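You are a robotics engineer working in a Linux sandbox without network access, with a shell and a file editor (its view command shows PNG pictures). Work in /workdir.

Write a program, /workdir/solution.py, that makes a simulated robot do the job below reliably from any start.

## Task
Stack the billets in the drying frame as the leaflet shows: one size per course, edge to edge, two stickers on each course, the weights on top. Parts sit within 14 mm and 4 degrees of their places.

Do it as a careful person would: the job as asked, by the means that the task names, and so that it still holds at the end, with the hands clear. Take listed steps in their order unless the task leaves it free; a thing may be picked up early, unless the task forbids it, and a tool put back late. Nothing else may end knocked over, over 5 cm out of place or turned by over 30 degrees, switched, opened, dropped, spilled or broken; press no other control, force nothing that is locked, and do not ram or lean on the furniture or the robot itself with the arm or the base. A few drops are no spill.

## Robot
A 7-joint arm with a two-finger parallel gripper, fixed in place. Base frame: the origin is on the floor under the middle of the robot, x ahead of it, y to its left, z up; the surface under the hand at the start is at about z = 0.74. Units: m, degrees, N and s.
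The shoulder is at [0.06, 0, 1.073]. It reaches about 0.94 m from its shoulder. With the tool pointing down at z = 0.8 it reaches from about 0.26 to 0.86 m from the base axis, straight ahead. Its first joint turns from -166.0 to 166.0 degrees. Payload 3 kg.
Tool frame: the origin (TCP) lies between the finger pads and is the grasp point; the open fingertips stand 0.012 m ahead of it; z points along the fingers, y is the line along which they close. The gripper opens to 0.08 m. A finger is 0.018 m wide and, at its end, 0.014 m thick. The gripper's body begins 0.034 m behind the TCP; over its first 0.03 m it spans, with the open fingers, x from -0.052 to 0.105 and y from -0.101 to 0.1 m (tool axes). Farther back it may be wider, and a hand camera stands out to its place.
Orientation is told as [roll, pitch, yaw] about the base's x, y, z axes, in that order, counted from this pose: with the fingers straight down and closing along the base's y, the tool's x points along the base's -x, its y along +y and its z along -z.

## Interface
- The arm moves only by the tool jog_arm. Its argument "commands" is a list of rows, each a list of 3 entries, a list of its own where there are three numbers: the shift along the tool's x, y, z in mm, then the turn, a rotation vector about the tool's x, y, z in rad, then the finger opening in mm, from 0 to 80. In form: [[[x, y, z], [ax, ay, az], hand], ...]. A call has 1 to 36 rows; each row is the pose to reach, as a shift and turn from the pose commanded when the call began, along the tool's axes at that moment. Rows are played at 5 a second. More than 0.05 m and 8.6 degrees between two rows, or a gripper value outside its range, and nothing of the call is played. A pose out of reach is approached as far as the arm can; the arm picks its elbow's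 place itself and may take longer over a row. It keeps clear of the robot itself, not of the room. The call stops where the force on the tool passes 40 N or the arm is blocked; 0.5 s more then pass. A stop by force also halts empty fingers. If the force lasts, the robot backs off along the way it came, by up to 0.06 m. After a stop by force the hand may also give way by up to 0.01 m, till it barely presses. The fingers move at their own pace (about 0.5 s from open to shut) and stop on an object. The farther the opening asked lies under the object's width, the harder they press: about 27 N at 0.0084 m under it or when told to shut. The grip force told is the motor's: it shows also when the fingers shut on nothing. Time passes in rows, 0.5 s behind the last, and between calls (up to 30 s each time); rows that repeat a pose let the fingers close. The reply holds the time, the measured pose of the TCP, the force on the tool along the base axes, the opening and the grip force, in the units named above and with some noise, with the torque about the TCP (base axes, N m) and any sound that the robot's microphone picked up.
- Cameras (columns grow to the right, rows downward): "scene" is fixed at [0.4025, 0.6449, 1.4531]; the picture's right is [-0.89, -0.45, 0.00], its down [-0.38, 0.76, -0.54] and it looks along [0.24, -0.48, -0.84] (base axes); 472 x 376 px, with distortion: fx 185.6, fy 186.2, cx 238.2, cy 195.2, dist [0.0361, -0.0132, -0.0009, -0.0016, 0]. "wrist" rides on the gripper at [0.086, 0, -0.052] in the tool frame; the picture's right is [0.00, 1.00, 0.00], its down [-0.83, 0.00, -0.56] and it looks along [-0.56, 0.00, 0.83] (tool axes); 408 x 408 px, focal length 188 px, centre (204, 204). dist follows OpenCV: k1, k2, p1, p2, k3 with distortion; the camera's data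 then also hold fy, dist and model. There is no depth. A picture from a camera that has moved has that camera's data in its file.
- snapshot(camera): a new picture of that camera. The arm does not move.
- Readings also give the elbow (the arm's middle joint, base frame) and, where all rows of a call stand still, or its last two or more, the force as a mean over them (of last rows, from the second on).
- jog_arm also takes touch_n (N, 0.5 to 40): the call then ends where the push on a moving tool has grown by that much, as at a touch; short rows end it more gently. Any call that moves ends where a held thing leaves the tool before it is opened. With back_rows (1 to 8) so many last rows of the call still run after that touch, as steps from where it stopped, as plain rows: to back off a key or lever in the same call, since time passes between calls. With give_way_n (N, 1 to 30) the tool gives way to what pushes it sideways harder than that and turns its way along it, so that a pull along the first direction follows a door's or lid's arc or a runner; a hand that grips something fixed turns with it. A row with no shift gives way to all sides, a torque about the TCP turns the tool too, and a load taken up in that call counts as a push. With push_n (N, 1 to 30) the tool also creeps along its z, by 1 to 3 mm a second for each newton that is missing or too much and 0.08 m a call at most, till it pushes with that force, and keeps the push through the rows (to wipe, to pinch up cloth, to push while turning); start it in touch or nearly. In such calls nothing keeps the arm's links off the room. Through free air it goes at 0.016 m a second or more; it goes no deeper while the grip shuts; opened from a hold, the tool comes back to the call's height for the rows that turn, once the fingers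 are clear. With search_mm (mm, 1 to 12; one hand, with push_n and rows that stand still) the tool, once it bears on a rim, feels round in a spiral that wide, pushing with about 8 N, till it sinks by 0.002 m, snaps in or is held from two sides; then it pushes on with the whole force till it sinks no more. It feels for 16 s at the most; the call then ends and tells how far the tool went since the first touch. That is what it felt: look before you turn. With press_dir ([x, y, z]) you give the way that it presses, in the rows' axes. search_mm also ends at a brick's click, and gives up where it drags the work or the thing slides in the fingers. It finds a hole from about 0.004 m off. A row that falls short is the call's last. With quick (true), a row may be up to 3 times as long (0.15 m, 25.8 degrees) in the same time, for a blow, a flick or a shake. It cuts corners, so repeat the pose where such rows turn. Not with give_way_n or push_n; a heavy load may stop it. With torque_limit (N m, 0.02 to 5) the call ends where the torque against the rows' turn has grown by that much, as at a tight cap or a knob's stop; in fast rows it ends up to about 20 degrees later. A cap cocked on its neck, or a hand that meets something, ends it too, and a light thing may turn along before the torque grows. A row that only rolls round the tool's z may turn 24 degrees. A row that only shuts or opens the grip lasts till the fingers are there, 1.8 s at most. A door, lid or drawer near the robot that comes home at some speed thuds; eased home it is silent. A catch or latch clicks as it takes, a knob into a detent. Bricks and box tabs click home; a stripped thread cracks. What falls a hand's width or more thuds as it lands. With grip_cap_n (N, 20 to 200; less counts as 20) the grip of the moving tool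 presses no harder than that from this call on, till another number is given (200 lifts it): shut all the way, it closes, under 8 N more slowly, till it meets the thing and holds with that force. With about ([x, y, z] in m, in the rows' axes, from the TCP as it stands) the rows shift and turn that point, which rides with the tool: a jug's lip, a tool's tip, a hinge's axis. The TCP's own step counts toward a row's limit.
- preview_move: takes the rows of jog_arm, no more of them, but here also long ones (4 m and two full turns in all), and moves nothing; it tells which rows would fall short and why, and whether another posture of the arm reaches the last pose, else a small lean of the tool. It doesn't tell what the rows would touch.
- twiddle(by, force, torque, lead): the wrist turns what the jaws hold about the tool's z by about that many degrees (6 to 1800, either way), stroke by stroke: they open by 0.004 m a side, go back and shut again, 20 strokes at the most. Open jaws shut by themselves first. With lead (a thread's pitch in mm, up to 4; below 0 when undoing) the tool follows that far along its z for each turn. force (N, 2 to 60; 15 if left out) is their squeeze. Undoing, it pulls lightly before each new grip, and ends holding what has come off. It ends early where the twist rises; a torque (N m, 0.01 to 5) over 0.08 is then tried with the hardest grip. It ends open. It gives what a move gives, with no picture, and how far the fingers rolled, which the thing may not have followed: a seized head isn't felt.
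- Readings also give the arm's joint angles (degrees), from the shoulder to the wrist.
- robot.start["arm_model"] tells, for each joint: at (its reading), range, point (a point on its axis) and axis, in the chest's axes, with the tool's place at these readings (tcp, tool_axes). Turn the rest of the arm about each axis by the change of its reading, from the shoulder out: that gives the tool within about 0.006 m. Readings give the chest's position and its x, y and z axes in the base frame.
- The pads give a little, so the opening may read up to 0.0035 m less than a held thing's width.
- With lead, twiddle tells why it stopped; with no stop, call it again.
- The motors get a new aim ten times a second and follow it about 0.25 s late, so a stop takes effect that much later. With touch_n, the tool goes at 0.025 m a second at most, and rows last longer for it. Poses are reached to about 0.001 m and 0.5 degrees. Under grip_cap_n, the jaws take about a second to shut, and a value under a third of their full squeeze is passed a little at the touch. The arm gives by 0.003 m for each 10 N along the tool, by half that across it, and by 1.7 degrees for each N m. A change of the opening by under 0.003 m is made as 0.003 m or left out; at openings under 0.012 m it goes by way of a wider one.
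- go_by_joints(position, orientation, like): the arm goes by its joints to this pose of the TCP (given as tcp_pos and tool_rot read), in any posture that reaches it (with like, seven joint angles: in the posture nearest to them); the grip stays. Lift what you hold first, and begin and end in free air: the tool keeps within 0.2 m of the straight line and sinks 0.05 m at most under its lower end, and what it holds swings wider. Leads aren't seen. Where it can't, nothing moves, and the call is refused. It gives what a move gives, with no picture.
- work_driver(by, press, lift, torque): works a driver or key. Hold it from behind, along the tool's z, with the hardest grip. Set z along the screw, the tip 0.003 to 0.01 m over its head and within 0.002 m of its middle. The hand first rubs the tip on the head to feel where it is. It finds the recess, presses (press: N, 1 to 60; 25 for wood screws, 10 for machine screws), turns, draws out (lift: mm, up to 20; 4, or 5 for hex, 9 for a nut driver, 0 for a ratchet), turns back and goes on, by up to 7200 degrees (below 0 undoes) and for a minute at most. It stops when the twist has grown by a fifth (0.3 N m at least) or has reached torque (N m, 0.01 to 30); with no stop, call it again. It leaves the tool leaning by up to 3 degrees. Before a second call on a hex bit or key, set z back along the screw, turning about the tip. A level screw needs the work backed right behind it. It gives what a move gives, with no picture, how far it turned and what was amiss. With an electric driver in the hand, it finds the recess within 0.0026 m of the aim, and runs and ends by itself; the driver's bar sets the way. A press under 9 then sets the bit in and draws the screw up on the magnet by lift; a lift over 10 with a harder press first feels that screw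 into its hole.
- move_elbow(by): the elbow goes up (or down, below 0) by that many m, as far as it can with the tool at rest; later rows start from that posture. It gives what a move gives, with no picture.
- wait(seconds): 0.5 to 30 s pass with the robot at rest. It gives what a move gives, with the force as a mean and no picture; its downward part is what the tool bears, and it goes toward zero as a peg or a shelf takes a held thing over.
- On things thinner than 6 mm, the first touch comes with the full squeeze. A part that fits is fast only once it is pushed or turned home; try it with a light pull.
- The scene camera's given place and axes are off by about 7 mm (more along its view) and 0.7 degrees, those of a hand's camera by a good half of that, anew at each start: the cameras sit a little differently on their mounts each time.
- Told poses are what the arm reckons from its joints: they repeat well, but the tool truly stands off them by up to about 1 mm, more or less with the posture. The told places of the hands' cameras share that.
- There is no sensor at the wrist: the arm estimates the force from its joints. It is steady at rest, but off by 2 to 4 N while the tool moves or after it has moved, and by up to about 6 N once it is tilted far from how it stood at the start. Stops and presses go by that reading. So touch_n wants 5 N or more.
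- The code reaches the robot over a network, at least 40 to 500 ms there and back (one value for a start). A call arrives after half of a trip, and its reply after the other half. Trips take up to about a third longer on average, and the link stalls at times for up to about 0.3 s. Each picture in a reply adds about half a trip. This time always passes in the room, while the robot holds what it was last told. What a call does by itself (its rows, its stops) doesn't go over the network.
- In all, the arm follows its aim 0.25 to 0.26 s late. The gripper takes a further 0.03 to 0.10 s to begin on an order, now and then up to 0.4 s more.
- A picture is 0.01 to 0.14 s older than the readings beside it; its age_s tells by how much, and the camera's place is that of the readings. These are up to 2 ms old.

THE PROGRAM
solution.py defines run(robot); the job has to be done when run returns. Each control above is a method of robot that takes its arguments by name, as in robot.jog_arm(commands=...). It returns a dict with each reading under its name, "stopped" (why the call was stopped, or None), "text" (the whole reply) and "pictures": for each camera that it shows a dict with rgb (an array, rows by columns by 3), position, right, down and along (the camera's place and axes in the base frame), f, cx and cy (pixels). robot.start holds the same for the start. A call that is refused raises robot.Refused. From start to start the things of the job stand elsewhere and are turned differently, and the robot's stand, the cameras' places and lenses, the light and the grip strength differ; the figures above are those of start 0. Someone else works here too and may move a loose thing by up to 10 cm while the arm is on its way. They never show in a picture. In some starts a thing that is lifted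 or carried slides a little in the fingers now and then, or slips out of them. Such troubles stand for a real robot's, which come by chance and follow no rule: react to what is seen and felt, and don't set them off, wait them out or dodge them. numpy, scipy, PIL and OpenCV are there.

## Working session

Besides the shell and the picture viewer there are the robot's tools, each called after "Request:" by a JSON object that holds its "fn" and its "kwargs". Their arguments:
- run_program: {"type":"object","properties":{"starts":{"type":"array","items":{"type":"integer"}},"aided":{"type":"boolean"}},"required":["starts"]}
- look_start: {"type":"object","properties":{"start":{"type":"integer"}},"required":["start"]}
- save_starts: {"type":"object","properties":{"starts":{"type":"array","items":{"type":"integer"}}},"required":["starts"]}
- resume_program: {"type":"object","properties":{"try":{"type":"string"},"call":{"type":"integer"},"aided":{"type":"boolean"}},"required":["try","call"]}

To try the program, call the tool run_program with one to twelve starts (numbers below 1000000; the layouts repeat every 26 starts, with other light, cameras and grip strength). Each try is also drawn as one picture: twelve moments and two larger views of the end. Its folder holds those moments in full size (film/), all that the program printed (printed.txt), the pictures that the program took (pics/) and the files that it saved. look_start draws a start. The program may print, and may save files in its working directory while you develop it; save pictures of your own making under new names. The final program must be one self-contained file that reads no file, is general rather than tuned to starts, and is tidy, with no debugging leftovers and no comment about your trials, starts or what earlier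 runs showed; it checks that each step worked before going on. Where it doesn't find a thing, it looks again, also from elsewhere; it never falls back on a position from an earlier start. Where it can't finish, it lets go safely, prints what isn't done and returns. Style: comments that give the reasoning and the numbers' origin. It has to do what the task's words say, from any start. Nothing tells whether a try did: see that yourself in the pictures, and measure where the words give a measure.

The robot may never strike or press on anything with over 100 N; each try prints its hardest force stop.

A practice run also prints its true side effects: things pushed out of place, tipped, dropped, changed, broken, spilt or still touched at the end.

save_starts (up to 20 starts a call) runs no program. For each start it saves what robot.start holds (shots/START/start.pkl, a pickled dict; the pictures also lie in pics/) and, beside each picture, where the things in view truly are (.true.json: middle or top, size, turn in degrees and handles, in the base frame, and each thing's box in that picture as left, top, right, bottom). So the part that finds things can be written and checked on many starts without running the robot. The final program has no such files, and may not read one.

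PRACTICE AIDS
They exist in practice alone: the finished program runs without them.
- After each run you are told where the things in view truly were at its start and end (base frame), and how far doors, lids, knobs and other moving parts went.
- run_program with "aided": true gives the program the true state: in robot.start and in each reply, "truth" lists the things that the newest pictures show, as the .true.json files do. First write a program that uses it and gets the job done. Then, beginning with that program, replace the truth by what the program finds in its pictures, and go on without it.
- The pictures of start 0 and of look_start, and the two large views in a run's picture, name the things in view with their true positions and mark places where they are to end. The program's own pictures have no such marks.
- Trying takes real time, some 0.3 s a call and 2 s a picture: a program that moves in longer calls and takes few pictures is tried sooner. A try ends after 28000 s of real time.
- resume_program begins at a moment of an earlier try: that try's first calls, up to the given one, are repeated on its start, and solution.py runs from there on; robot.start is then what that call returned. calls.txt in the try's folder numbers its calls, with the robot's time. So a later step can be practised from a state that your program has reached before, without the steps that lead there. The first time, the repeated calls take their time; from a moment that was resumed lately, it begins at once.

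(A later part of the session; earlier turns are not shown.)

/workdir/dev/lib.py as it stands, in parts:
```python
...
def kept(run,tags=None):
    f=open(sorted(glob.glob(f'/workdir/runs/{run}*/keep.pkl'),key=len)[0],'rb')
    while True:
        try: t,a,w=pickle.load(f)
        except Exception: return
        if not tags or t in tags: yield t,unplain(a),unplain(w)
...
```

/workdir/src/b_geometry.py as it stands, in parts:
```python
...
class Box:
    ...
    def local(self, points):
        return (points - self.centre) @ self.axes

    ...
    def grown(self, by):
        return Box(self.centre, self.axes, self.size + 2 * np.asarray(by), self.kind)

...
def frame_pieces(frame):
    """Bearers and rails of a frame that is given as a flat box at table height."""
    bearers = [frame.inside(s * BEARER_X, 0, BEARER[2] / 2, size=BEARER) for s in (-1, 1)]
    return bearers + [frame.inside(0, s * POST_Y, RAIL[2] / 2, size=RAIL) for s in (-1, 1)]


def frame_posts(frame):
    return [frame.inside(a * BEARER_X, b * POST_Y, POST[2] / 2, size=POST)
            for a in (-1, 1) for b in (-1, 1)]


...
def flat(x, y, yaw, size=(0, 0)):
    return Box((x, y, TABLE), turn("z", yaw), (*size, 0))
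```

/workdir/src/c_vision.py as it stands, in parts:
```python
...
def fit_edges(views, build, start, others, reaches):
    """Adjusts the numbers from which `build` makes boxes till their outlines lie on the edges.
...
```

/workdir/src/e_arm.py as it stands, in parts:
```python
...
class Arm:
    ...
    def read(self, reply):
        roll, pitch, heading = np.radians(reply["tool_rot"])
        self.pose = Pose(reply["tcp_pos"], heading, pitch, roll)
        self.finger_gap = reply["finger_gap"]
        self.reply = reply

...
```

```bash
cd /workdir && cat > dev/t9.py <<'E'
exec(open('/workdir/dev/lib.py').read())
for r in ['022_start0','022_start12','022_start1']:
    o=[]
    for t,(v,held,stack),(frame,bench,leaflet,loose) in kept(r,['held']):
        others=[held.grown(.004)]+[b.grown((.004,.003,0)) for b in stack]+loose+[p.grown(.003) for p in frame_posts(frame)]
        n,m,_=fit_edges([v],lambda n:frame_pieces(flat(*n)),(*frame.centre[:2],frame.yaw),others,(6,3))
        d=frame.local(np.r_[n[:2],0])*1e3
        o.append('%d:%d %.2f (%.0f %.0f %.1f)'%(len(stack),len(m),np.mean(m<2),d[0],d[1],np.degrees(n[2]-frame.yaw)))
    print(r,'; '.join(o))
E
python dev/t9.py
```

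```text
022_start0 0:26 1.00 (1 -0 0.1); 1:25 1.00 (0 -0 0.1); 2:1 0.00 (0 0 0.0); 3:1 0.00 (0 0 0.0); 4:1 0.00 (0 0 0.0); 5:19 1.00 (2 -1 0.3); 6:22 1.00 (-2 -1 -0.3); 7:1 0.00 (0 0 0.0); 8:1 0.00 (0 0 0.0); 9:1 0.00 (0 0 0.0); 10:1 0.00 (0 0 0.0); 11:16 1.00 (1 -0 0.1); 12:18 1.00 (-3 -0 -0.1); 13:1 0.00 (0 0 0.0); 14:1 0.00 (0 0 0.0); 15:1 0.00 (0 0 0.0); 16:16 1.00 (2 -0 0.1); 17:18 1.00 (-2 -0 -0.1); 18:17 1.00 (1 -0 0.2); 18:17 1.00 (2 -0 0.1); 19:18 1.00 (-2 -0 -0.4); 19:19 1.00 (-1 -0 -0.3)
022_start12 0:58 1.00 (0 0 0.2); 1:1 0.00 (0 0 0.0); 2:1 0.00 (0 0 0.0); 3:1 0.00 (0 0 0.0); 4:1 0.00 (0 0 0.0); 5:20 1.00 (1 -1 0.1); 6:21 1.00 (-2 -0 -0.1); 7:1 0.00 (0 0 0.0); 8:1 0.00 (0 0 0.0); 9:1 0.00 (0 0 0.0); 10:1 0.00 (0 0 0.0); 11:15 1.00 (1 -1 0.1); 12:17 1.00 (-1 -1 -0.3); 13:1 0.00 (0 0 0.0); 14:1 0.00 (0 0 0.0); 15:1 0.00 (0 0 0.0); 16:15 1.00 (1 -1 0.1); 17:18 1.00 (-1 -1 -0.3); 18:17 1.00 (1 -0 0.1); 19:17 1.00 (-1 -1 -0.3)
022_start1 0:77 1.00 (0 -0 0.0); 1:27 1.00 (-0 -0 0.0); 2:1 0.00 (0 0 0.0); 3:1 0.00 (0 0 0.0); 4:1 0.00 (0 0 0.0); 5:25 1.00 (1 1 -0.2); 6:23 1.00 (-2 1 0.1); 7:1 0.00 (0 0 0.0); 8:1 0.00 (0 0 0.0); 9:1 0.00 (0 0 0.0); 10:1 0.00 (0 0 0.0); 11:18 1.00 (1 1 -0.3); 12:19 1.00 (-1 1 0.2); 13:1 0.00 (0 0 0.0); 14:1 0.00 (0 0 0.0); 15:1 0.00 (0 0 0.0)
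```

```bash
cd /workdir && wc -l src/*.py && cat src/a_head.py src/b_geometry.py && cat dev/build.py dev/devtools.py
```

```text
   45 src/a_head.py
  138 src/b_geometry.py
  205 src/c_vision.py
  231 src/d_find.py
  211 src/e_arm.py
  135 src/f_bench.py
  235 src/g_plan.py
  210 src/h_work.py
 1410 total
"""Stacks the billets, stickers and weights in the drying frame.

The wrist camera maps the bench. Every grip, push and set-down is checked against a box model of
the hand and of the room before it is made, and by touch or by a picture afterwards.
Lengths are in m and angles in rad unless a name or comment says otherwise.
"""
import contextlib
import functools
import itertools
from collections import Counter
from typing import NamedTuple

import cv2
import numpy as np
from scipy.optimize import least_squares
from scipy.spatial.transform import Rotation

# ---------------------------------------------------------------------------------- the job

TABLE = 0.74
# Length, width and height of the parts, as measured on the bench.
SIZES = {
    "square billet": (0.280, 0.035, 0.030),
    "narrow billet": (0.280, 0.044, 0.024),
    "wide billet": (0.280, 0.058, 0.018),
    "sticker": (0.192, 0.025, 0.016),
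    "weight": (0.244, 0.025, 0.014),
}
BILLETS = [kind for kind in SIZES if kind.endswith("billet")]
# The leaflet's steps, from the bottom up.
LAYERS = [("square billet", 5), ("sticker", 2), ("narrow billet", 4), ("sticker", 2),
          ("wide billet", 3), ("sticker", 2), ("weight", 2)]

# The frame's x runs along the billets. Two bearers lie across it, joined by two low rails, and
# a post stands on each end of each bearer. Stickers and weights lie right above the bearers.
BEARER_X, POST_Y = 0.100, 0.106
BEARER = (0.030, 0.250, 0.030)
RAIL = (0.170, 0.030, 0.015)
POST = (0.012, 0.012, 0.180)
HOLE = 0.015  # a weight has a hole this wide for each of two posts

# Bench top (depth, width) and leaflet board (height, width), which leans back from the robot.
BENCH = (0.80, 1.35)
LEAFLET = (0.30, 0.42)
LEAFLET_LEAN = np.radians(30)

# --------------------------------------------------------------------------------- geometry

UP = np.array([0.0, 0.0, 1.0])
SIGNS = np.array(list(itertools.product((-1.0, 1.0), repeat=3)))
PAIRS = np.triu_indices(7, 1)


def turn(axis, angle):
    """The matrix of a turn about "x", "y" or "z"."""
    i, j = {"x": (1, 2), "y": (2, 0), "z": (0, 1)}[axis]
    matrix = np.eye(3)
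    matrix[i, i] = matrix[j, j] = np.cos(angle)
    matrix[j, i], matrix[i, j] = np.sin(angle), -np.sin(angle)
    return matrix


def direction(heading):
    return np.array([np.cos(heading), np.sin(heading), 0.0])


def unit(vector):
    return vector / np.linalg.norm(vector)


def cross(a, b):
    """As numpy's, at a fifth of its cost on small arrays."""
    return a[..., [1, 2, 0]] * b[..., [2, 0, 1]] - a[..., [2, 0, 1]] * b[..., [1, 2, 0]]


def wrap(angle, period=2 * np.pi):
    return (angle + period / 2) % period - period / 2


class Box:
    """An oriented box. A part's x runs along its length, y across it and z up."""

    def __init__(self, centre, axes, size, kind=None):
        self.centre = np.array(centre, float)
        self.axes = axes
        self.size = np.array(size, float)
        self.kind = kind
        self.edges = (axes * (self.size / 2 + 1e-5)).T

    @classmethod
    def lying(cls, x, y, yaw, size, kind=None, floor=TABLE):
        return cls((x, y, floor + size[2] / 2), turn("z", yaw), size, kind)

    @property
    def yaw(self):
        return np.arctan2(self.axes[1, 0], self.axes[0, 0])

    @property
    def top(self):
        return self.centre[2] + self.size[2] / 2

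    def point(self, *local):
        return self.centre + self.axes @ local

    def local(self, points):
        return (points - self.centre) @ self.axes

    def at(self, shares):
        """Points that are given in half sizes from the middle."""
        return self.centre + (shares * self.size / 2) @ self.axes.T

    def corners(self):
        return self.at(SIGNS)

    def grown(self, by):
        return Box(self.centre, self.axes, self.size + 2 * np.asarray(by), self.kind)

    def shifted(self, by):
        return Box(self.centre + by, self.axes, self.size, self.kind)

    def facing(self, yaw):
        """The same lying box, named end for end if that brings its yaw nearer to this one."""
        return Box(self.centre, turn("z", yaw + wrap(self.yaw - yaw, np.pi)), self.size, self.kind)

    def inside(self, *local, size, kind=None):
        """A box with the same axes, placed by this box's coordinates."""
        return Box(self.point(*local), self.axes, size, kind)


def gaps(these, those, sweep=(0, 0, 0)):
    """For each of those boxes the least gap to these, while these move by `sweep`; 0.05 at most.

    Two boxes are apart if they are apart along the cross product of some two of their edges.
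    """
    least = np.full(len(those), 0.05)
    if not these or not those:
        return least
    half_sweep = np.asarray(sweep, float) / 2
    centres, edges = [[np.array([read(box) for box in boxes]) for boxes in (these, those)]
                      for read in (lambda box: box.centre, lambda box: box.edges)]
    apart = centres[0][:, None] + half_sweep - centres[1]
    extent = abs(edges[0]).sum(1)[:, None] + abs(edges[1]).sum(1) + abs(half_sweep)
    a, b = np.nonzero((abs(apart) - extent).max(2) < 0.05)
    if not len(a):
        return least
    spans = np.concatenate([edges[0][a], edges[1][b], np.tile(half_sweep, (len(a), 1, 1))], axis=1)
    normals = cross(spans[:, PAIRS[0]], spans[:, PAIRS[1]])
    lengths = np.linalg.norm(normals, axis=2, keepdims=True)
    normals /= np.maximum(lengths, 1e-14)
    along = abs(normals @ apart[a, b][..., None])[..., 0] - abs(normals @ spans.transpose(0, 2, 1)).sum(2)
    np.minimum.at(least, b, np.where(lengths[..., 0] > 1e-14, along, -np.inf).max(1))
    return least


def gap(these, those, sweep=(0, 0, 0)):
    return gaps(these, those, sweep).min(initial=0.05)


def frame_pieces(frame):
    """Bearers and rails of a frame that is given as a flat box at table height."""
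    bearers = [frame.inside(s * BEARER_X, 0, BEARER[2] / 2, size=BEARER) for s in (-1, 1)]
    return bearers + [frame.inside(0, s * POST_Y, RAIL[2] / 2, size=RAIL) for s in (-1, 1)]


def frame_posts(frame):
    return [frame.inside(a * BEARER_X, b * POST_Y, POST[2] / 2, size=POST)
            for a in (-1, 1) for b in (-1, 1)]


def places(frame):
    """Where the leaflet puts each part, in the order of stacking."""
    boxes, floor = [], TABLE + BEARER[2]
    for kind, count in LAYERS:
        size = SIZES[kind]
        for k in np.arange(count) - (count - 1) / 2:
            x, y, yaw = (0, k * size[1], 0) if kind in BILLETS else (2 * k * BEARER_X, 0, np.pi / 2)
            boxes.append(Box.lying(*frame.point(x, y, 0)[:2], frame.yaw + yaw, size, kind, floor))
        floor += size[2]
    return boxes


def flat(x, y, yaw, size=(0, 0)):
    return Box((x, y, TABLE), turn("z", yaw), (*size, 0))
import sys,glob
s=''.join(open(f).read() for f in sorted(glob.glob('/workdir/src/*.py')))
for extra in sys.argv[1:]: s+='\n\n'+open(extra).read()
open('/workdir/solution.py','w').write(s)
import pickle
def _f(x):
    if isinstance(x,(float,np.floating)): return ('%.2f'%x if abs(x)<1 else '%.1f'%x)
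    if isinstance(x,(np.ndarray,list,tuple)): return '('+' '.join(_f(y) for y in x)+')'
    return str(x)
_LOG=open('log.txt','w')
def note(*a):
    s=' '.join(map(_f,a));_LOG.write(s if s.startswith(' ') else '\n'+s);_LOG.flush()
def _plain(x):
    if isinstance(x,View): return ('view',x._pic,x.opening,x._mount)
    if isinstance(x,Box): return ('box',x.centre,x.axes,x.size,x.kind)
    if isinstance(x,(list,tuple)): return [_plain(y) for y in x]
    return x
_KEEP=open('keep.pkl','wb')
def keep(tag,*a):
    w=_W[0];pickle.dump((tag,_plain(a),_plain([w.frame,w.bench,w.leaflet,w.loose])),_KEEP);_KEEP.flush()
_W=[]
_vi=View.__init__
def _init(self,picture,opening,mount): self._pic=picture;_vi(self,picture,opening,mount)
View.__init__=_init
_sm=View.set_mount
def _set(self,m): self._mount=np.array(m);_sm(self,m)
View.set_mount=_set
_wi=Workplace.__init__
def _winit(self,robot): _W.append(self);_wi(self,robot)
Workplace.__init__=_winit

_TRUTH=[None]
def _look(self):
    r=self.robot.snapshot(camera="wrist");_TRUTH[0]=r.get('truth')
    return View(r["pictures"]["wrist"], self.arm.finger_gap, self.mount)
Workplace.look=_look
def true(boxes):
    if not _TRUTH[0]: return
    for b in boxes:
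        T=[t for t in _TRUTH[0] if t['name'].endswith(b.kind)]
        t=min(T,key=lambda t:np.linalg.norm(t['centre']-b.centre),default=None)
        if t and np.linalg.norm(t['centre']-b.centre)<.04: note(' T',tuple(int(round(v*1e3)) for v in b.local(np.array(t['centre']))),int(round(np.degrees(wrap(np.radians(t['yaw']+90)-b.yaw,np.pi)))))
```

```bash
cd /workdir && cat src/e_arm.py src/f_bench.py
```

```text
# ---------------------------------------------------------------------------------- the arm

SHOULDER = np.array([0.06, 0.0, 1.073])
COLUMN = Box(SHOULDER - 0.2 * UP, np.eye(3), (0.18, 0.22, 0.7))  # the robot's own first links
FINGERS_DOWN = np.diag([-1.0, 1.0, -1.0])
OPEN = 0.08
TIP = 0.0127  # the fingertips stand this far ahead of the TCP
FINGER = 0.0145  # a finger's thickness over its first 17 mm
CRUISE = 0.99  # at this TCP height a held billet passes 40 mm over the posts


class Trouble(Exception):
    """A step did not go as planned, so the bench has to be looked at anew."""


class Pose(Box):
    """A pose of the TCP. The camera looks along the heading; a positive pitch lifts it."""

    def __init__(self, centre, heading, pitch=0.0, roll=0.0):
        axes = turn("z", heading) @ turn("y", pitch) @ turn("x", roll) @ FINGERS_DOWN
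        super().__init__(centre, axes, (0, 0, 0))
        self.heading, self.pitch, self.roll = heading, pitch, roll

    def shifted(self, by):
        return Pose(self.centre + by, self.heading, self.pitch, self.roll)

    def at_height(self, z):
        return self.shifted(UP * (z - self.centre[2]))

    def polar(self):
        """Radius and bearing about the first joint, height, twist of the wrist, pitch and roll."""
        x, y, _ = self.centre - SHOULDER
        bearing = np.arctan2(y, x)
        twist = wrap(self.heading - bearing - np.pi / 4) + np.pi / 4  # 45 degrees is the last joint's middle
        return np.array([np.hypot(x, y), bearing, self.centre[2], twist, self.pitch, self.roll])

    @classmethod
    def from_polar(cls, radius, bearing, z, twist, pitch, roll):
        centre = (SHOULDER[0] + radius * np.cos(bearing), radius * np.sin(bearing), z)
        return cls(centre, bearing + twist, pitch, roll)

    def along_with(self, old, new):
        """The pose that stands to the new box as this one stands to the old. Both lie level."""
        swing = new.yaw - old.yaw
        centre = new.centre + turn("z", swing) @ (self.centre - old.centre)
        return Pose(centre, self.heading + swing, self.pitch, self.roll)

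    def wrist(self, towards=SHOULDER):
        """Where the fifth and sixth joints meet: 0.207 up the tool and 0.088 towards the arm."""
        x, y, _ = self.local(towards)
        return self.point(*(0.088 / np.hypot(x, y) * np.array([x, y])), -0.207)

    def forearm(self):
        """Boxes round the wrist and the forearm, with the elbow up. They bulge 0.13 to the left."""
        span = SHOULDER - self.wrist()
        # The upper arm is 0.327 long and the forearm 0.393; its axis passes 12 degrees over the elbow.
        stretch = np.linalg.norm(span)
        rise = np.arccos(min((stretch ** 2 + 0.393 ** 2 - 0.327 ** 2) / (2 * stretch * 0.393), 1)) + np.radians(12)
        back = np.cos(rise) * unit(span) + np.sin(rise) * unit(UP - unit(span) * unit(span)[2])
        wrist = self.wrist(self.wrist() + back)
        left = unit(cross(self.axes[:, 2], back))
        level = unit(cross(left, UP))
        housing = Box(wrist + 0.037 * left, np.column_stack([level, left, cross(level, left)]), (0, 0, 0))
        link = Box(housing.centre + 0.22 * back, np.column_stack([back, left, cross(back, left)]), (0.32, 0.186, 0.1))
        # The housing is round, 0.104 across.
        return [link] + [housing.inside(0, 0, 0, size=(long, 0.186, high)) for long, high in ((0.04, 0.104), (0.08, 0.076))]

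    def fold(self):
        """The wrist's distance from the first joint's axis. Under 0.215 the elbow has to swing out."""
        return np.linalg.norm((self.wrist() - SHOULDER)[:2])

    def reachable(self):
        """Stretched, the wrist is 0.719 from the shoulder, and the last joint turns 160 degrees each way.

        The tightest fold, 0.17, is kept for work on the stack, where no other pose may be left.
        """
        twist = self.polar()[3]
        return (np.linalg.norm(self.wrist() - SHOULDER) < 0.713 and abs(twist - np.pi / 4) < np.radians(153)
                and self.fold() > (0.215 if self.centre[2] < 0.8 else 0.174 - 0.03 * min(np.cos(twist), 0)))

    def fingers(self, opening):
        # Thickness and span along the tool's z of the tip, the bend and the root.
        shape = [(FINGER, -0.005, TIP), (0.019, -0.012, -0.005), (0.027, -0.034, -0.012)]
        return [self.inside(0, side * (opening + thick) / 2, (z0 + z1) / 2, size=(0.019, thick, z1 - z0))
                for side in (-1, 1) for thick, z0, z1 in shape]

    def body(self):
        """The gripper behind its fingers, the camera with its bracket, and the arm's last links."""
        # Span along x, half width along y and span along z.
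        shape = [(-0.021, 0.021, 0.101, -0.105, -0.034), (-0.032, 0.032, 0.07, -0.105, -0.034),
                 (-0.052, 0, 0.018, -0.09, -0.043), (0, 0.105, 0.015, -0.1, -0.04),
                 (-0.046, 0.046, 0.046, -0.29, -0.105)]
        boxes = [self.inside((x0 + x1) / 2, 0, (z0 + z1) / 2, size=(x1 - x0, 2 * half, z1 - z0))
                 for x0, x1, half, z0, z1 in shape]
        return boxes + self.forearm()


class Arm:
    """Moves the tool through poses of the base frame, each time from where it is measured to be."""

    def __init__(self, robot):
        self.robot = robot
        self.opening = OPEN
        self.held = None  # a box in the tool's frame
        self.read(robot.start)

    def read(self, reply):
        roll, pitch, heading = np.radians(reply["tool_rot"])
        self.pose = Pose(reply["tcp_pos"], heading, pitch, roll)
        self.finger_gap = reply["finger_gap"]
        self.reply = reply

    def take(self, part):
        """From now on the part rides with the tool."""
        self.held = Box(self.pose.local(part.centre), self.pose.axes.T @ part.axes, part.size, part.kind)

    def carried(self, pose):
        """The held part, if any, as it would lie with the tool at this pose."""
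        held = self.held
        return [Box(pose.point(*held.centre), pose.axes @ held.axes, held.size, held.kind)] if held else []

    def jog(self, poses, **options):
        """One call. Returns why it was stopped, if it was."""
        rows = [[(1000 * self.pose.local(pose.centre)).tolist(),
                 Rotation.from_matrix(self.pose.axes.T @ pose.axes).as_rotvec().tolist(),
                 1000 * self.opening] for pose in poses]
        self.read(self.robot.jog_arm(commands=rows, **options))
        if self.held and self.finger_gap < 0.01:
            self.held = None
            raise Trouble("the part slipped out of the fingers")
        return self.reply["stopped"]

    def follow(self, path):
        """Runs through closely spaced poses in free air and checks that the arm got there."""
        path = path + path[-1:]  # a row at rest lets the arm settle
        while path:
            # A row's turn is a rotation vector from the call's first pose: keep it under a half turn.
            turns = [Rotation.from_matrix(self.pose.axes.T @ pose.axes).magnitude() for pose in path[:36]]
            count = next((i for i, angle in enumerate(turns) if angle > 2.9), len(turns))
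            stopped = self.jog(path[:count])
            if stopped or np.linalg.norm(self.pose.centre - path[count - 1].centre) > 0.012:
                raise Trouble(stopped or "the arm fell short")
            path = path[count:]

    def wound(self):
        """Past the upright upper arm, joints 1 and 3 can wind up against each other, towards their stops."""
        return abs(self.reply["joint angles"][2]) > 85

    def unwind(self):
        """At a radius of 0.53 the upper arm stands upright, so the two joints turn back with the tool at rest."""
        _, bearing, _, twist, _, _ = self.pose.polar()
        note(" unwind", self.reply["joint angles"])  # DEV
        self.jog(spaced([self.pose, self.pose.at_height(1.05), Pose.from_polar(0.53, bearing, 1.05, twist, 0, 0)])[:36])
        self.raise_elbow()
        plain = [np.degrees(bearing), 0, 0, 125, 0, 55, -np.degrees(twist)]
        with contextlib.suppress(self.robot.Refused):
            self.read(self.robot.go_by_joints(position=self.reply["tcp_pos"], orientation=self.reply["tool_rot"], like=plain))
        note(" ->", self.reply["joint angles"][:3])  # DEV

    def raise_elbow(self):
        """Turns of the tool drag the elbow sideways; the model of the forearm has it upright."""
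        left = direction(self.pose.polar()[1] + np.pi / 2)
        if abs((self.reply["elbow"] - self.pose.wrist()) @ left) > 0.045:
            self.read(self.robot.move_elbow(by=0.3))

    def line(self, goal):
        self.follow(spaced([self.pose, goal], straight=True))

    def feel(self, goal, force=6, step=0.0025):
        """Creeps straight to the goal. Returns whether something stopped the tool on the way."""
        start = self.pose
        count = int(np.linalg.norm(goal.centre - start.centre) / step) + 1
        path = [goal.shifted((start.centre - goal.centre) * (1 - k / count)) for k in range(1, count + 1)] + [goal]
        for rows in (path[k:k + 36] for k in range(0, len(path), 36)):
            if self.jog(rows, touch_n=force):
                return True
            if np.linalg.norm(self.pose.centre - rows[-1].centre) > 0.006:
                raise Trouble("the arm fell short")
        return False

    def set_opening(self, opening):
        self.opening = float(np.clip(opening, 0, OPEN))
        self.jog([self.pose] * 2)


def spaced(corners, straight=False, step=0.04):
    """Poses from corner to corner, a row apart, with a gentle start and end.

    The way runs round the first joint, or straight. Rows may be 0.05 and 8.6 degrees apart.
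    """
    if straight:
        first = corners[0]
        keys = np.array([[*pose.centre, first.heading + wrap(pose.heading - first.heading), pose.pitch, pose.roll]
                         for pose in corners])
    else:
        keys = np.array([pose.polar() for pose in corners])
    fine = np.vstack([np.linspace(a, b, 40, endpoint=False) for a, b in zip(keys, keys[1:])] + [keys[-1:]])

    def pose_of(key):
        return Pose(key[:3], *key[3:]) if straight else Pose.from_polar(*key)

    poses = [pose_of(key) for key in fine]
    turns = Rotation.from_matrix([a.axes.T @ b.axes for a, b in zip(poses, poses[1:])]).magnitude()
    shifts = np.linalg.norm(np.diff([pose.centre for pose in poses], axis=0), axis=1)
    rows = np.r_[0, np.cumsum(np.maximum(shifts / step, turns / np.radians(7.5)))]
    pace = np.ones(int(rows[-1]) + 3)
    pace[[0, -1]], pace[[1, -2]] = 0.3, 0.7
    marks = np.cumsum(pace) / pace.sum() * rows[-1]
    return [pose_of(key) for key in np.column_stack([np.interp(marks, rows, column) for column in fine.T])]


# -------------------------------------------------------------------------- looking round


class Workplace:
    """What is known of the bench, and the moves that look at it."""

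    def __init__(self, robot):
        self.robot = robot
        self.arm = Arm(robot)
        self.mount = np.zeros(6)
        self.bench = self.leaflet = self.frame = None
        self.loose = []
        self.stack = []

    def room(self):
        """The leaflet, and the walls that stand 0.06 behind the bench and 0.08 from its ends."""
        if not self.bench:
            return []
        walls = [self.bench.inside(BENCH[0] / 2 + 0.06 + 0.05, 0, 0.4, size=(0.1, 2, 1))]
        walls += [self.bench.inside(0, side * (self.bench.size[1] / 2 + 0.075 + 0.05), 0.4, size=(2, 0.1, 1))
                  for side in (-1, 1)]
        return walls + ([self.leaflet] if self.leaflet else [])

    def fixtures(self):
        return self.room() + frame_posts(self.frame) + frame_pieces(self.frame)

    def clutter(self):
        """What hides the blue round a loose part: the fixtures, the stack, and the bench's worn rim."""
        depth, width = self.bench.size[:2] / 2 - 0.025
        rims = [self.bench.inside(-depth - 0.1, 0, 0, size=(0.2, 2, 0))]
        rims += [self.bench.inside(0, side * (width + 0.1), 0, size=(1, 0.2, 0)) for side in (-1, 1)]
        posts = [post.grown(0.003) for post in frame_posts(self.frame)]
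        return rims + posts + frame_pieces(self.frame) + self.stack + [self.leaflet]

    def holds(self, part):
        """Whether the part lies wholly on the bench."""
        return np.all(abs(self.bench.local(part.corners())[:, :2]) < self.bench.size[:2] / 2)

    def route(self, goal):
        """Up, over and down to the goal; the way bends towards the robot where the room is tight."""
        def clear(pose):
            held = self.arm.carried(pose)
            return (pose.reachable() and gap(pose.body() + held, self.room()) > 0.02
                    and gap(held, [COLUMN]) > 0.02)

        start = self.arm.pose
        height = max(CRUISE, min(start.centre[2], goal.centre[2]))
        over = [pose.at_height(max(height, pose.centre[2])) for pose in (start, goal)]
        if not all(map(clear, spaced(over)[2:-2])):
            over[1:1] = [Pose.from_polar(0.45, *pose.polar()[1:]) for pose in over]
        return spaced([start, *over, goal])

    def travel(self, goal):
        arm = self.arm
        try:
            arm.follow(self.route(goal))
        except Trouble:
            if arm.reply["stopped"] or not arm.wound():
                raise
        if arm.wound():
            arm.unwind()
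            arm.follow(self.route(goal))
        arm.raise_elbow()

    def look(self):
        return View(self.robot.snapshot(camera="wrist")["pictures"]["wrist"], self.arm.finger_gap, self.mount)

    def look_from(self, poses):
        """Pictures from those of the poses that the arm can safely take."""
        views = []
        for pose in poses:
            if pose.reachable() and gap(pose.body() + pose.fingers(OPEN), self.room()) > 0.03:
                self.travel(pose)
                views.append(self.look())
        return views

    def sweep(self):
        """Pictures along an arc close round the robot, to both sides till the bench ends."""
        views = []
        for side, first in ((1, 0), (-1, 1)):
            for count in range(first, 6):  # beyond 110 degrees the arm meets its own stand
                views += self.look_from([Pose.from_polar(0.42, side * count * np.radians(22), 1.01, 0, 0.35, 0)])
                if np.mean(views[-1].tint[:200] < BLUE) < 0.12:
                    break
        return views

    def look_round_frame(self, frame):
        bearing = Pose(frame.centre, 0).polar()[1]
        return self.look_from([Pose((*frame.centre[:2], 1.0), bearing + np.radians(twist))
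                               for twist in (-90, 0, 90, 175)])

    def ring(self, radius, pitch, step, phase=0.0):
        """Poses on an arc about the robot, as far as it lies over the bench, starting at the nearer end."""
        poses = [Pose.from_polar(radius, bearing, 1.015, 0, pitch, 0)
                 for bearing in np.arange(-2.4, 2.4, step) + phase * step]
        poses = [pose for pose in poses if np.all(abs(self.bench.local(pose.centre)[:2]) < self.bench.size[:2] / 2 + 0.04)]
        here = self.arm.pose.polar()[1]
        return poses if abs(poses[0].polar()[1] - here) < abs(poses[-1].polar()[1] - here) else poses[::-1]

    def ground(self):
        """The map's cells where a loose part can be told from the bench: not its worn rim, not the fixtures."""
        behind_leaflet = flat(*self.leaflet.point(0.03, 0, 0)[:2], self.leaflet.yaw, (0.18, 0.5))
        return footprints([self.bench.grown((-0.02, -0.02, 0))]) & \
            ~footprints([behind_leaflet, *[piece.grown(0.005) for piece in frame_pieces(self.frame)]])

    def first_survey(self):
        views = self.sweep()
        self.bench = find_bench(carve(views, "tint"))
        rough = find_frame(views)
        close = self.look_round_frame(rough)
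        near = [view for view in views if np.linalg.norm((view.eye - rough.centre)[:2]) < 0.33]
        self.frame, self.mount, hits = calibrate(close + near, rough)
        views += close + self.look_from(self.ring(0.63, 0.2, 0.25))
        for view in views:
            view.set_mount(self.mount)
        tint = carve(views, "tint")
        self.bench = find_bench(tint)
        self.leaflet = find_leaflet(views, self.bench, tint)
        fixed = [post.grown(0.003) for post in frame_posts(self.frame)] + frame_pieces(self.frame) + [self.leaflet]
        wanted = sum((Counter({kind: count}) for kind, count in LAYERS), Counter())
        self.loose = find_parts(views, self.ground(), fixed, wanted)
        if self.frame.axes[:, 1] @ self.bench.axes[:, 0] < 0:
            self.frame = flat(*self.frame.centre[:2], self.frame.yaw + np.pi)
        note("survey", hits, dict(wanted - Counter(p.kind for p in self.loose)))  # DEV

    def resurvey(self):
        views = self.look_from(self.ring(0.42, 0.35, 0.38)) + self.look_from(self.ring(0.63, 0.2, 0.25))
        fixed = [post.grown(0.003) for post in frame_posts(self.frame)] + frame_pieces(self.frame) + [self.leaflet] + self.stack
        wanted = Counter(part.kind for part in places(self.frame)[len(self.stack):])
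        before = self.loose
        self.loose = find_parts(views, self.ground() & ~footprints(self.stack), fixed, wanted)
        keep("resurvey", views, before, self.stack)  # DEV
        note("resurvey", dict(wanted - Counter(p.kind for p in self.loose)), [(p.kind, p.centre[:2] * 1e3, p.size[2] * 1e3) for p in self.loose if min([np.linalg.norm(p.centre - q.centre) for q in before] + [1]) > 0.006])  # DEV
```

```bash
cd /workdir && cat src/g_plan.py
```

```text
# --------------------------------------------------------------------------------- planning

RISE = 0.25 * UP  # the hand comes straight down to a part and leaves straight up
STILL = np.zeros(3)
SLACK = 0.003  # least room between an open finger and the part
SHOWING = np.radians(22)  # leaning this far, the camera sees the hole of a held weight
PITCHES = [0, SHOWING, *np.radians([7, 14, 30, 38, -7, -14])]  # at -21 degrees the camera meets the part
PRESS_PITCHES = np.radians([0, 12, -12, 25, -28, 38])  # and at -35 the bench


class Move(NamedTuple):
    """The hand, so far open, meets the part at `pose` and drags, carries or stacks it to `goal`."""
    action: str
    part: Box
    pose: Pose
    opening: float
    goal: Box = None

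    @property
    def shift(self):
        """The hand's way along the bench."""
        return self.goal.centre - self.part.centre if self.action == "drag" else STILL

    def room(self, boxes):
        """For each box, the room beyond the safe margin as the hand comes down, shifts and goes up."""
        legs = [(self.pose, RISE)]
        if self.shift.any():
            legs += [(self.pose, self.shift), (self.pose.shifted(self.shift), RISE)]
        return np.min([np.minimum(gaps(pose.fingers(self.opening), boxes, way) - 0.0015,
                                  gaps(pose.body(), boxes, way) - 0.005) for pose, way in legs], axis=0)

    def possible(self, fixed):
        ends = (self.pose, self.pose.at_height(CRUISE), self.pose.shifted(self.shift))
        return all(pose.reachable() for pose in ends) and self.room(fixed).min() > 0

    def for_part(self, part):
        """The same move for a part that lies elsewhere."""
        return self._replace(part=part, pose=self.pose.along_with(self.part, part))

    def put(self, goal, fixed):
        """This grip as it sets the part down at the goal, either way round; or None."""
        puts = [self.for_part(goal.facing(goal.yaw + half)) for half in (0, np.pi)]
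        puts.sort(key=lambda put: abs(put.pose.polar()[3] - np.pi / 4))
        return next((put for put in puts if put.possible(fixed)), None)


def level_with(part, spot, heading, pitch):
    """The pose over a spot that has the tips beside the part as far as they are thin, 2 mm off its bed."""
    tips = part.top - min(part.size[2] - 0.002, 0.017)
    x, y, _ = spot + direction(heading) * 0.006 * np.sin(pitch)
    return Pose((x, y, tips + TIP * np.cos(pitch) + 0.0095 * abs(np.sin(pitch))), heading, pitch)


def grips(part, fixed, pitches=PITCHES, offsets=(0, -0.5, 0.5, -1, 1)):
    """Ways to grip a part across its width and lift it, the plainest first."""
    if gap([part.grown(-0.003)], fixed, RISE) < 0:
        return
    # Off its middle a part turns in the pads at about 0.15 N m; the full offsets load them by 0.08.
    offsets = np.multiply(offsets, {"weight": 0.012, "sticker": 0.07}.get(part.kind, 0.055))
    for offset, pitch in sorted(itertools.product(offsets, pitches), key=lambda o: 12 * abs(o[0]) + abs(o[1])):
        for heading in (part.yaw, part.yaw + np.pi):
            pose = level_with(part, part.centre + direction(heading) * offset, heading, pitch)
            move = Move("carry", part, pose, part.size[1] + 2 * SLACK)
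            if move.possible(fixed):
                yield move


def pushes(part, shift, fixed):
    """Ways to shove a part with the back of a finger, which starts 6 mm from the middle of a side or end."""
    way = unit(shift)
    behind = abs(way @ part.axes) @ part.size / 2 + 0.006 + FINGER
    # Shut fingers are stiffer. Beside a post, only an open or leaning hand keeps the camera clear.
    for (pitch, offset), opening, side in itertools.product([(0, 0), (14, 0.008), (0, -0.02)], (0, OPEN), (1, -1)):
        heading = np.arctan2(way[1], way[0]) + side * np.pi / 2
        spot = part.centre - way * (behind + opening / 2) + direction(heading) * offset
        move = Move("drag", part, level_with(part, spot, heading, np.radians(pitch)), opening,
                    part.shifted(shift + 0.006 * way))
        if move.possible(fixed):
            yield move


def drags(part, shift, fixed):
    """Ways to shift a part with the fingertips pressed on its top: the pads grip better than the bench.

    Two open tips along the part keep it from turning. Lengthwise, shut tips near an end do as well.
    """
    across = unit(shift) @ part.axes[:, 1]
    touches = [(OPEN, offset, swing) for offset in (0, -0.03, 0.03) for swing in (90, -90)]
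    if abs(across) < 0.1:
        end = np.sign(shift @ part.axes[:, 0]) * (part.size[0] / 2 - 0.025)
        touches += itertools.product([0], (end, -end), range(0, 360, 45))
    for pitch, (opening, offset, swing) in itertools.product(PRESS_PITCHES, touches):
        hand = Pose((0, 0, 0), part.yaw + np.radians(swing), pitch)
        # The tips' lowest edge presses behind the part's middle line, so that the part does not roll.
        spot = part.point(offset, -0.003 * across, part.size[2] / 2)
        move = Move("drag", part, hand.shifted(spot - hand.point(-0.009 * np.sign(pitch), 0, TIP)), opening,
                    part.shifted(shift))
        if move.possible(fixed):
            yield move


def first(count, items):
    return list(itertools.islice(items, count))


class Planner:
    """Chooses the next move. Parts are moved aside or early only where the job calls for it."""

    def __init__(self, place):
        self.place = place
        self.places = places(place.frame)
        self.now = self.fixed(len(place.stack))
        self.at_end = self.fixed(len(self.places))

    def fixed(self, count):
        """All that stays where it is, with so many parts stacked. A course shifts as it is laid."""
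        return self.place.fixtures() + [box.grown((0.004, 0.012, 0)) for box in self.places[:count]]

    def next_move(self, landing):
        """Rescues what the next part of the stack would hem in, else fetches that part."""
        loose = sorted(self.place.loose, key=lambda part: np.linalg.norm(part.centre - SHOULDER))
        after = self.fixed(len(self.place.stack) + 1)
        hemmed = [part for part in loose if not any(grips(part, self.at_end))]
        urgent = [part for part in hemmed if self.hardship(part, after) > min(self.hardship(part, self.now), 2)]
        wanted = sorted((part for part in loose if part.kind == landing.kind),
                        key=lambda part: (part not in urgent, part not in hemmed))
        for part in urgent:
            move = self.fetch([part], landing) if part in wanted[:1] else self.put_aside(part)
            if move:
                return move
        return self.fetch(wanted, landing)

    def hardship(self, part, fixed):
        """0 if the part is easy to get, more for a longer drag first. Only wood drags easily."""
        for level, longest in enumerate((0 if part.kind == "weight" else 0.06, 0.11, 0.2)):
            if any(self.ways(part, fixed, longest)):
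                return level
        return 3

    def shifts(self, part, fixed, longest):
        """Straight ways along which the part itself can slide, the shortest first."""
        for length in np.arange(0.03, longest, 0.025):
            for angle in np.radians([90, -90, 0, 180, 45, -45, 135, -135]):
                shift = length * direction(part.yaw + angle)
                if self.place.holds(part.shifted(shift)) and gap([part.grown(-0.003)], fixed, shift) > 0:
                    yield shift

    def ways(self, part, fixed, longest=0.2):
        """Lists of moves that end with a grip on the part, whatever other loose parts are in the way."""
        for grip in grips(part, fixed):
            yield [grip]
        for shift in self.shifts(part, fixed, longest):
            # A drag falls up to 12 mm short, and the grip has to work from there too.
            then = [grip for grip in grips(part.shifted(shift), fixed, PITCHES[:3], [0])
                    if grip.for_part(grip.part.shifted(-0.012 * unit(shift))).possible(fixed)]
            yield from map(list, itertools.product(first(2 if then else 0, drags(part, shift, fixed)), then))

    def detours(self, part):
        """Ways that take two drags."""
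        for shift in self.shifts(part, self.now, 0.14):
            for drag in first(1, drags(part, shift, self.now)):
                yield from ([drag, *way] for way in first(3, self.ways(drag.goal, self.now, 0.11)))

    def blockers(self, way, parts=None):
        """The loose parts, or those given, that are in this way."""
        others = [part for part in parts or self.place.loose if part is not way[0].part]
        room = way[-1].room(others)
        for drag in way[:-1]:
            room = np.min([room - 0.004, drag.room(others), gaps([drag.part.grown(-0.003)], others, drag.shift),
                           gaps([drag.goal], others) - 0.003], axis=0)
        return [part for part, left in zip(others, room) if left < 0]

    def stacks(self, grip, landing):
        """Whether this grip also serves to set the part down on the stack."""
        # Each degree of lean brings 0.7 mm more of a held weight into view.
        shows = abs(grip.part.local(grip.pose.centre)[0]) < 0.004 + 0.04 * (grip.pose.pitch - SHOWING)
        return (shows or grip.part.kind != "weight") and grip.put(landing, self.place.fixtures())

    def fetch(self, parts, landing):
        """The first move towards stacking one of the parts: at once, after a drag, or with a new grip."""
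        for longest, part in itertools.product((0, 0.11), parts):
            for way in self.ways(part, self.now, longest):
                if self.stacks(way[-1], landing) and not self.blockers(way):
                    return way[0] if len(way) > 1 else way[0]._replace(action="stack", goal=landing)
        return next(filter(None, map(self.put_aside, parts)), None)

    def put_aside(self, part, waiting=()):
        """The first move towards bringing the part to a good spot, clear of the ways that wait for it."""
        blocked, spots = {}, self.free_spots(part, waiting)
        others = [other for other in self.place.loose if other is not part]
        for way in self.ways(part, self.now) if any(self.ways(part, self.now)) else first(9, self.detours(part)):
            blockers = self.blockers(way)
            if blockers:
                blocked.setdefault(tuple(blockers), way)
            elif len(way) > 1 and (spots or self.is_good(way[0].goal, others, waiting)):
                return way[0]
            elif len(way) == 1:
                for spot in spots:
                    if way[0].put(spot, self.now + others):
                        return way[0]._replace(goal=spot)
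        for blockers in sorted(blocked, key=len)[:3 if len(waiting) < 2 else 0]:
            if not any(way[0].part in blockers for way in waiting):
                for blocker in blockers:
                    move = self.put_aside(blocker, [*waiting, blocked[blockers]])
                    if move:
                        return move
        return None

    def is_good(self, spot, others, waiting):
        """Whether a part could be stacked from this spot at any time, and would block no waiting way."""
        return (not any(self.blockers(way, [spot]) for way in waiting) and
                any(grips(spot, self.at_end + others, [0] if spot.kind in BILLETS else [SHOWING], [0])))

    def free_spots(self, part, waiting):
        """The best few good spots for the part."""
        place = self.place
        others = [other for other in place.loose if other is not part]
        taken = footprints([*others, *[move.part for way in waiting for move in way], place.leaflet, *frame_pieces(place.frame), *self.places])
        free = cv2.distanceTransform((footprints([place.bench]) & ~taken).astype(np.uint8), cv2.DIST_L2, 5) * CELL
        radius, bearing, yaw = (grid.ravel() for grid in np.meshgrid(
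            np.arange(0.3, 0.78, 0.02), np.arange(-1.8, 1.8, 0.012), place.bench.yaw + np.arange(12) * np.pi / 12))
        middles = SHOULDER[:2] + radius[:, None] * np.c_[np.cos(bearing), np.sin(bearing)]
        # The room round 11 points of the part's middle line.
        lines = np.linspace(-1, 1, 11)[:, None, None] * (part.size[0] - part.size[1]) / 2 * np.c_[np.cos(yaw), np.sin(yaw)]
        columns, rows = np.clip(to_cells(middles + lines).astype(int), 0, np.array(MAP_SHAPE[::-1]) - 1).T
        room = free[rows, columns] - part.size[1] / 2
        # A finger needs 21 mm beside the middle. Up to 35 mm all round is better, and so is a spot
        # within easy reach and away from the frame.
        from_frame = np.linalg.norm(middles - place.frame.centre[:2], axis=1)
        order = np.argsort(abs(radius - 0.45) - 20 * np.minimum(room.min(1), 0.035) - 4 * np.minimum(from_frame, 0.3))
        order = order[(room[order, 5] > 0.021) & (room[order].min(1) > 0.008)]
        spots = (Box.lying(*middles[k], yaw[k], part.size, part.kind) for k in order[::len(order) // 200 + 1])
        return first(12, (spot for spot in spots if self.is_good(spot, others, waiting)))
```

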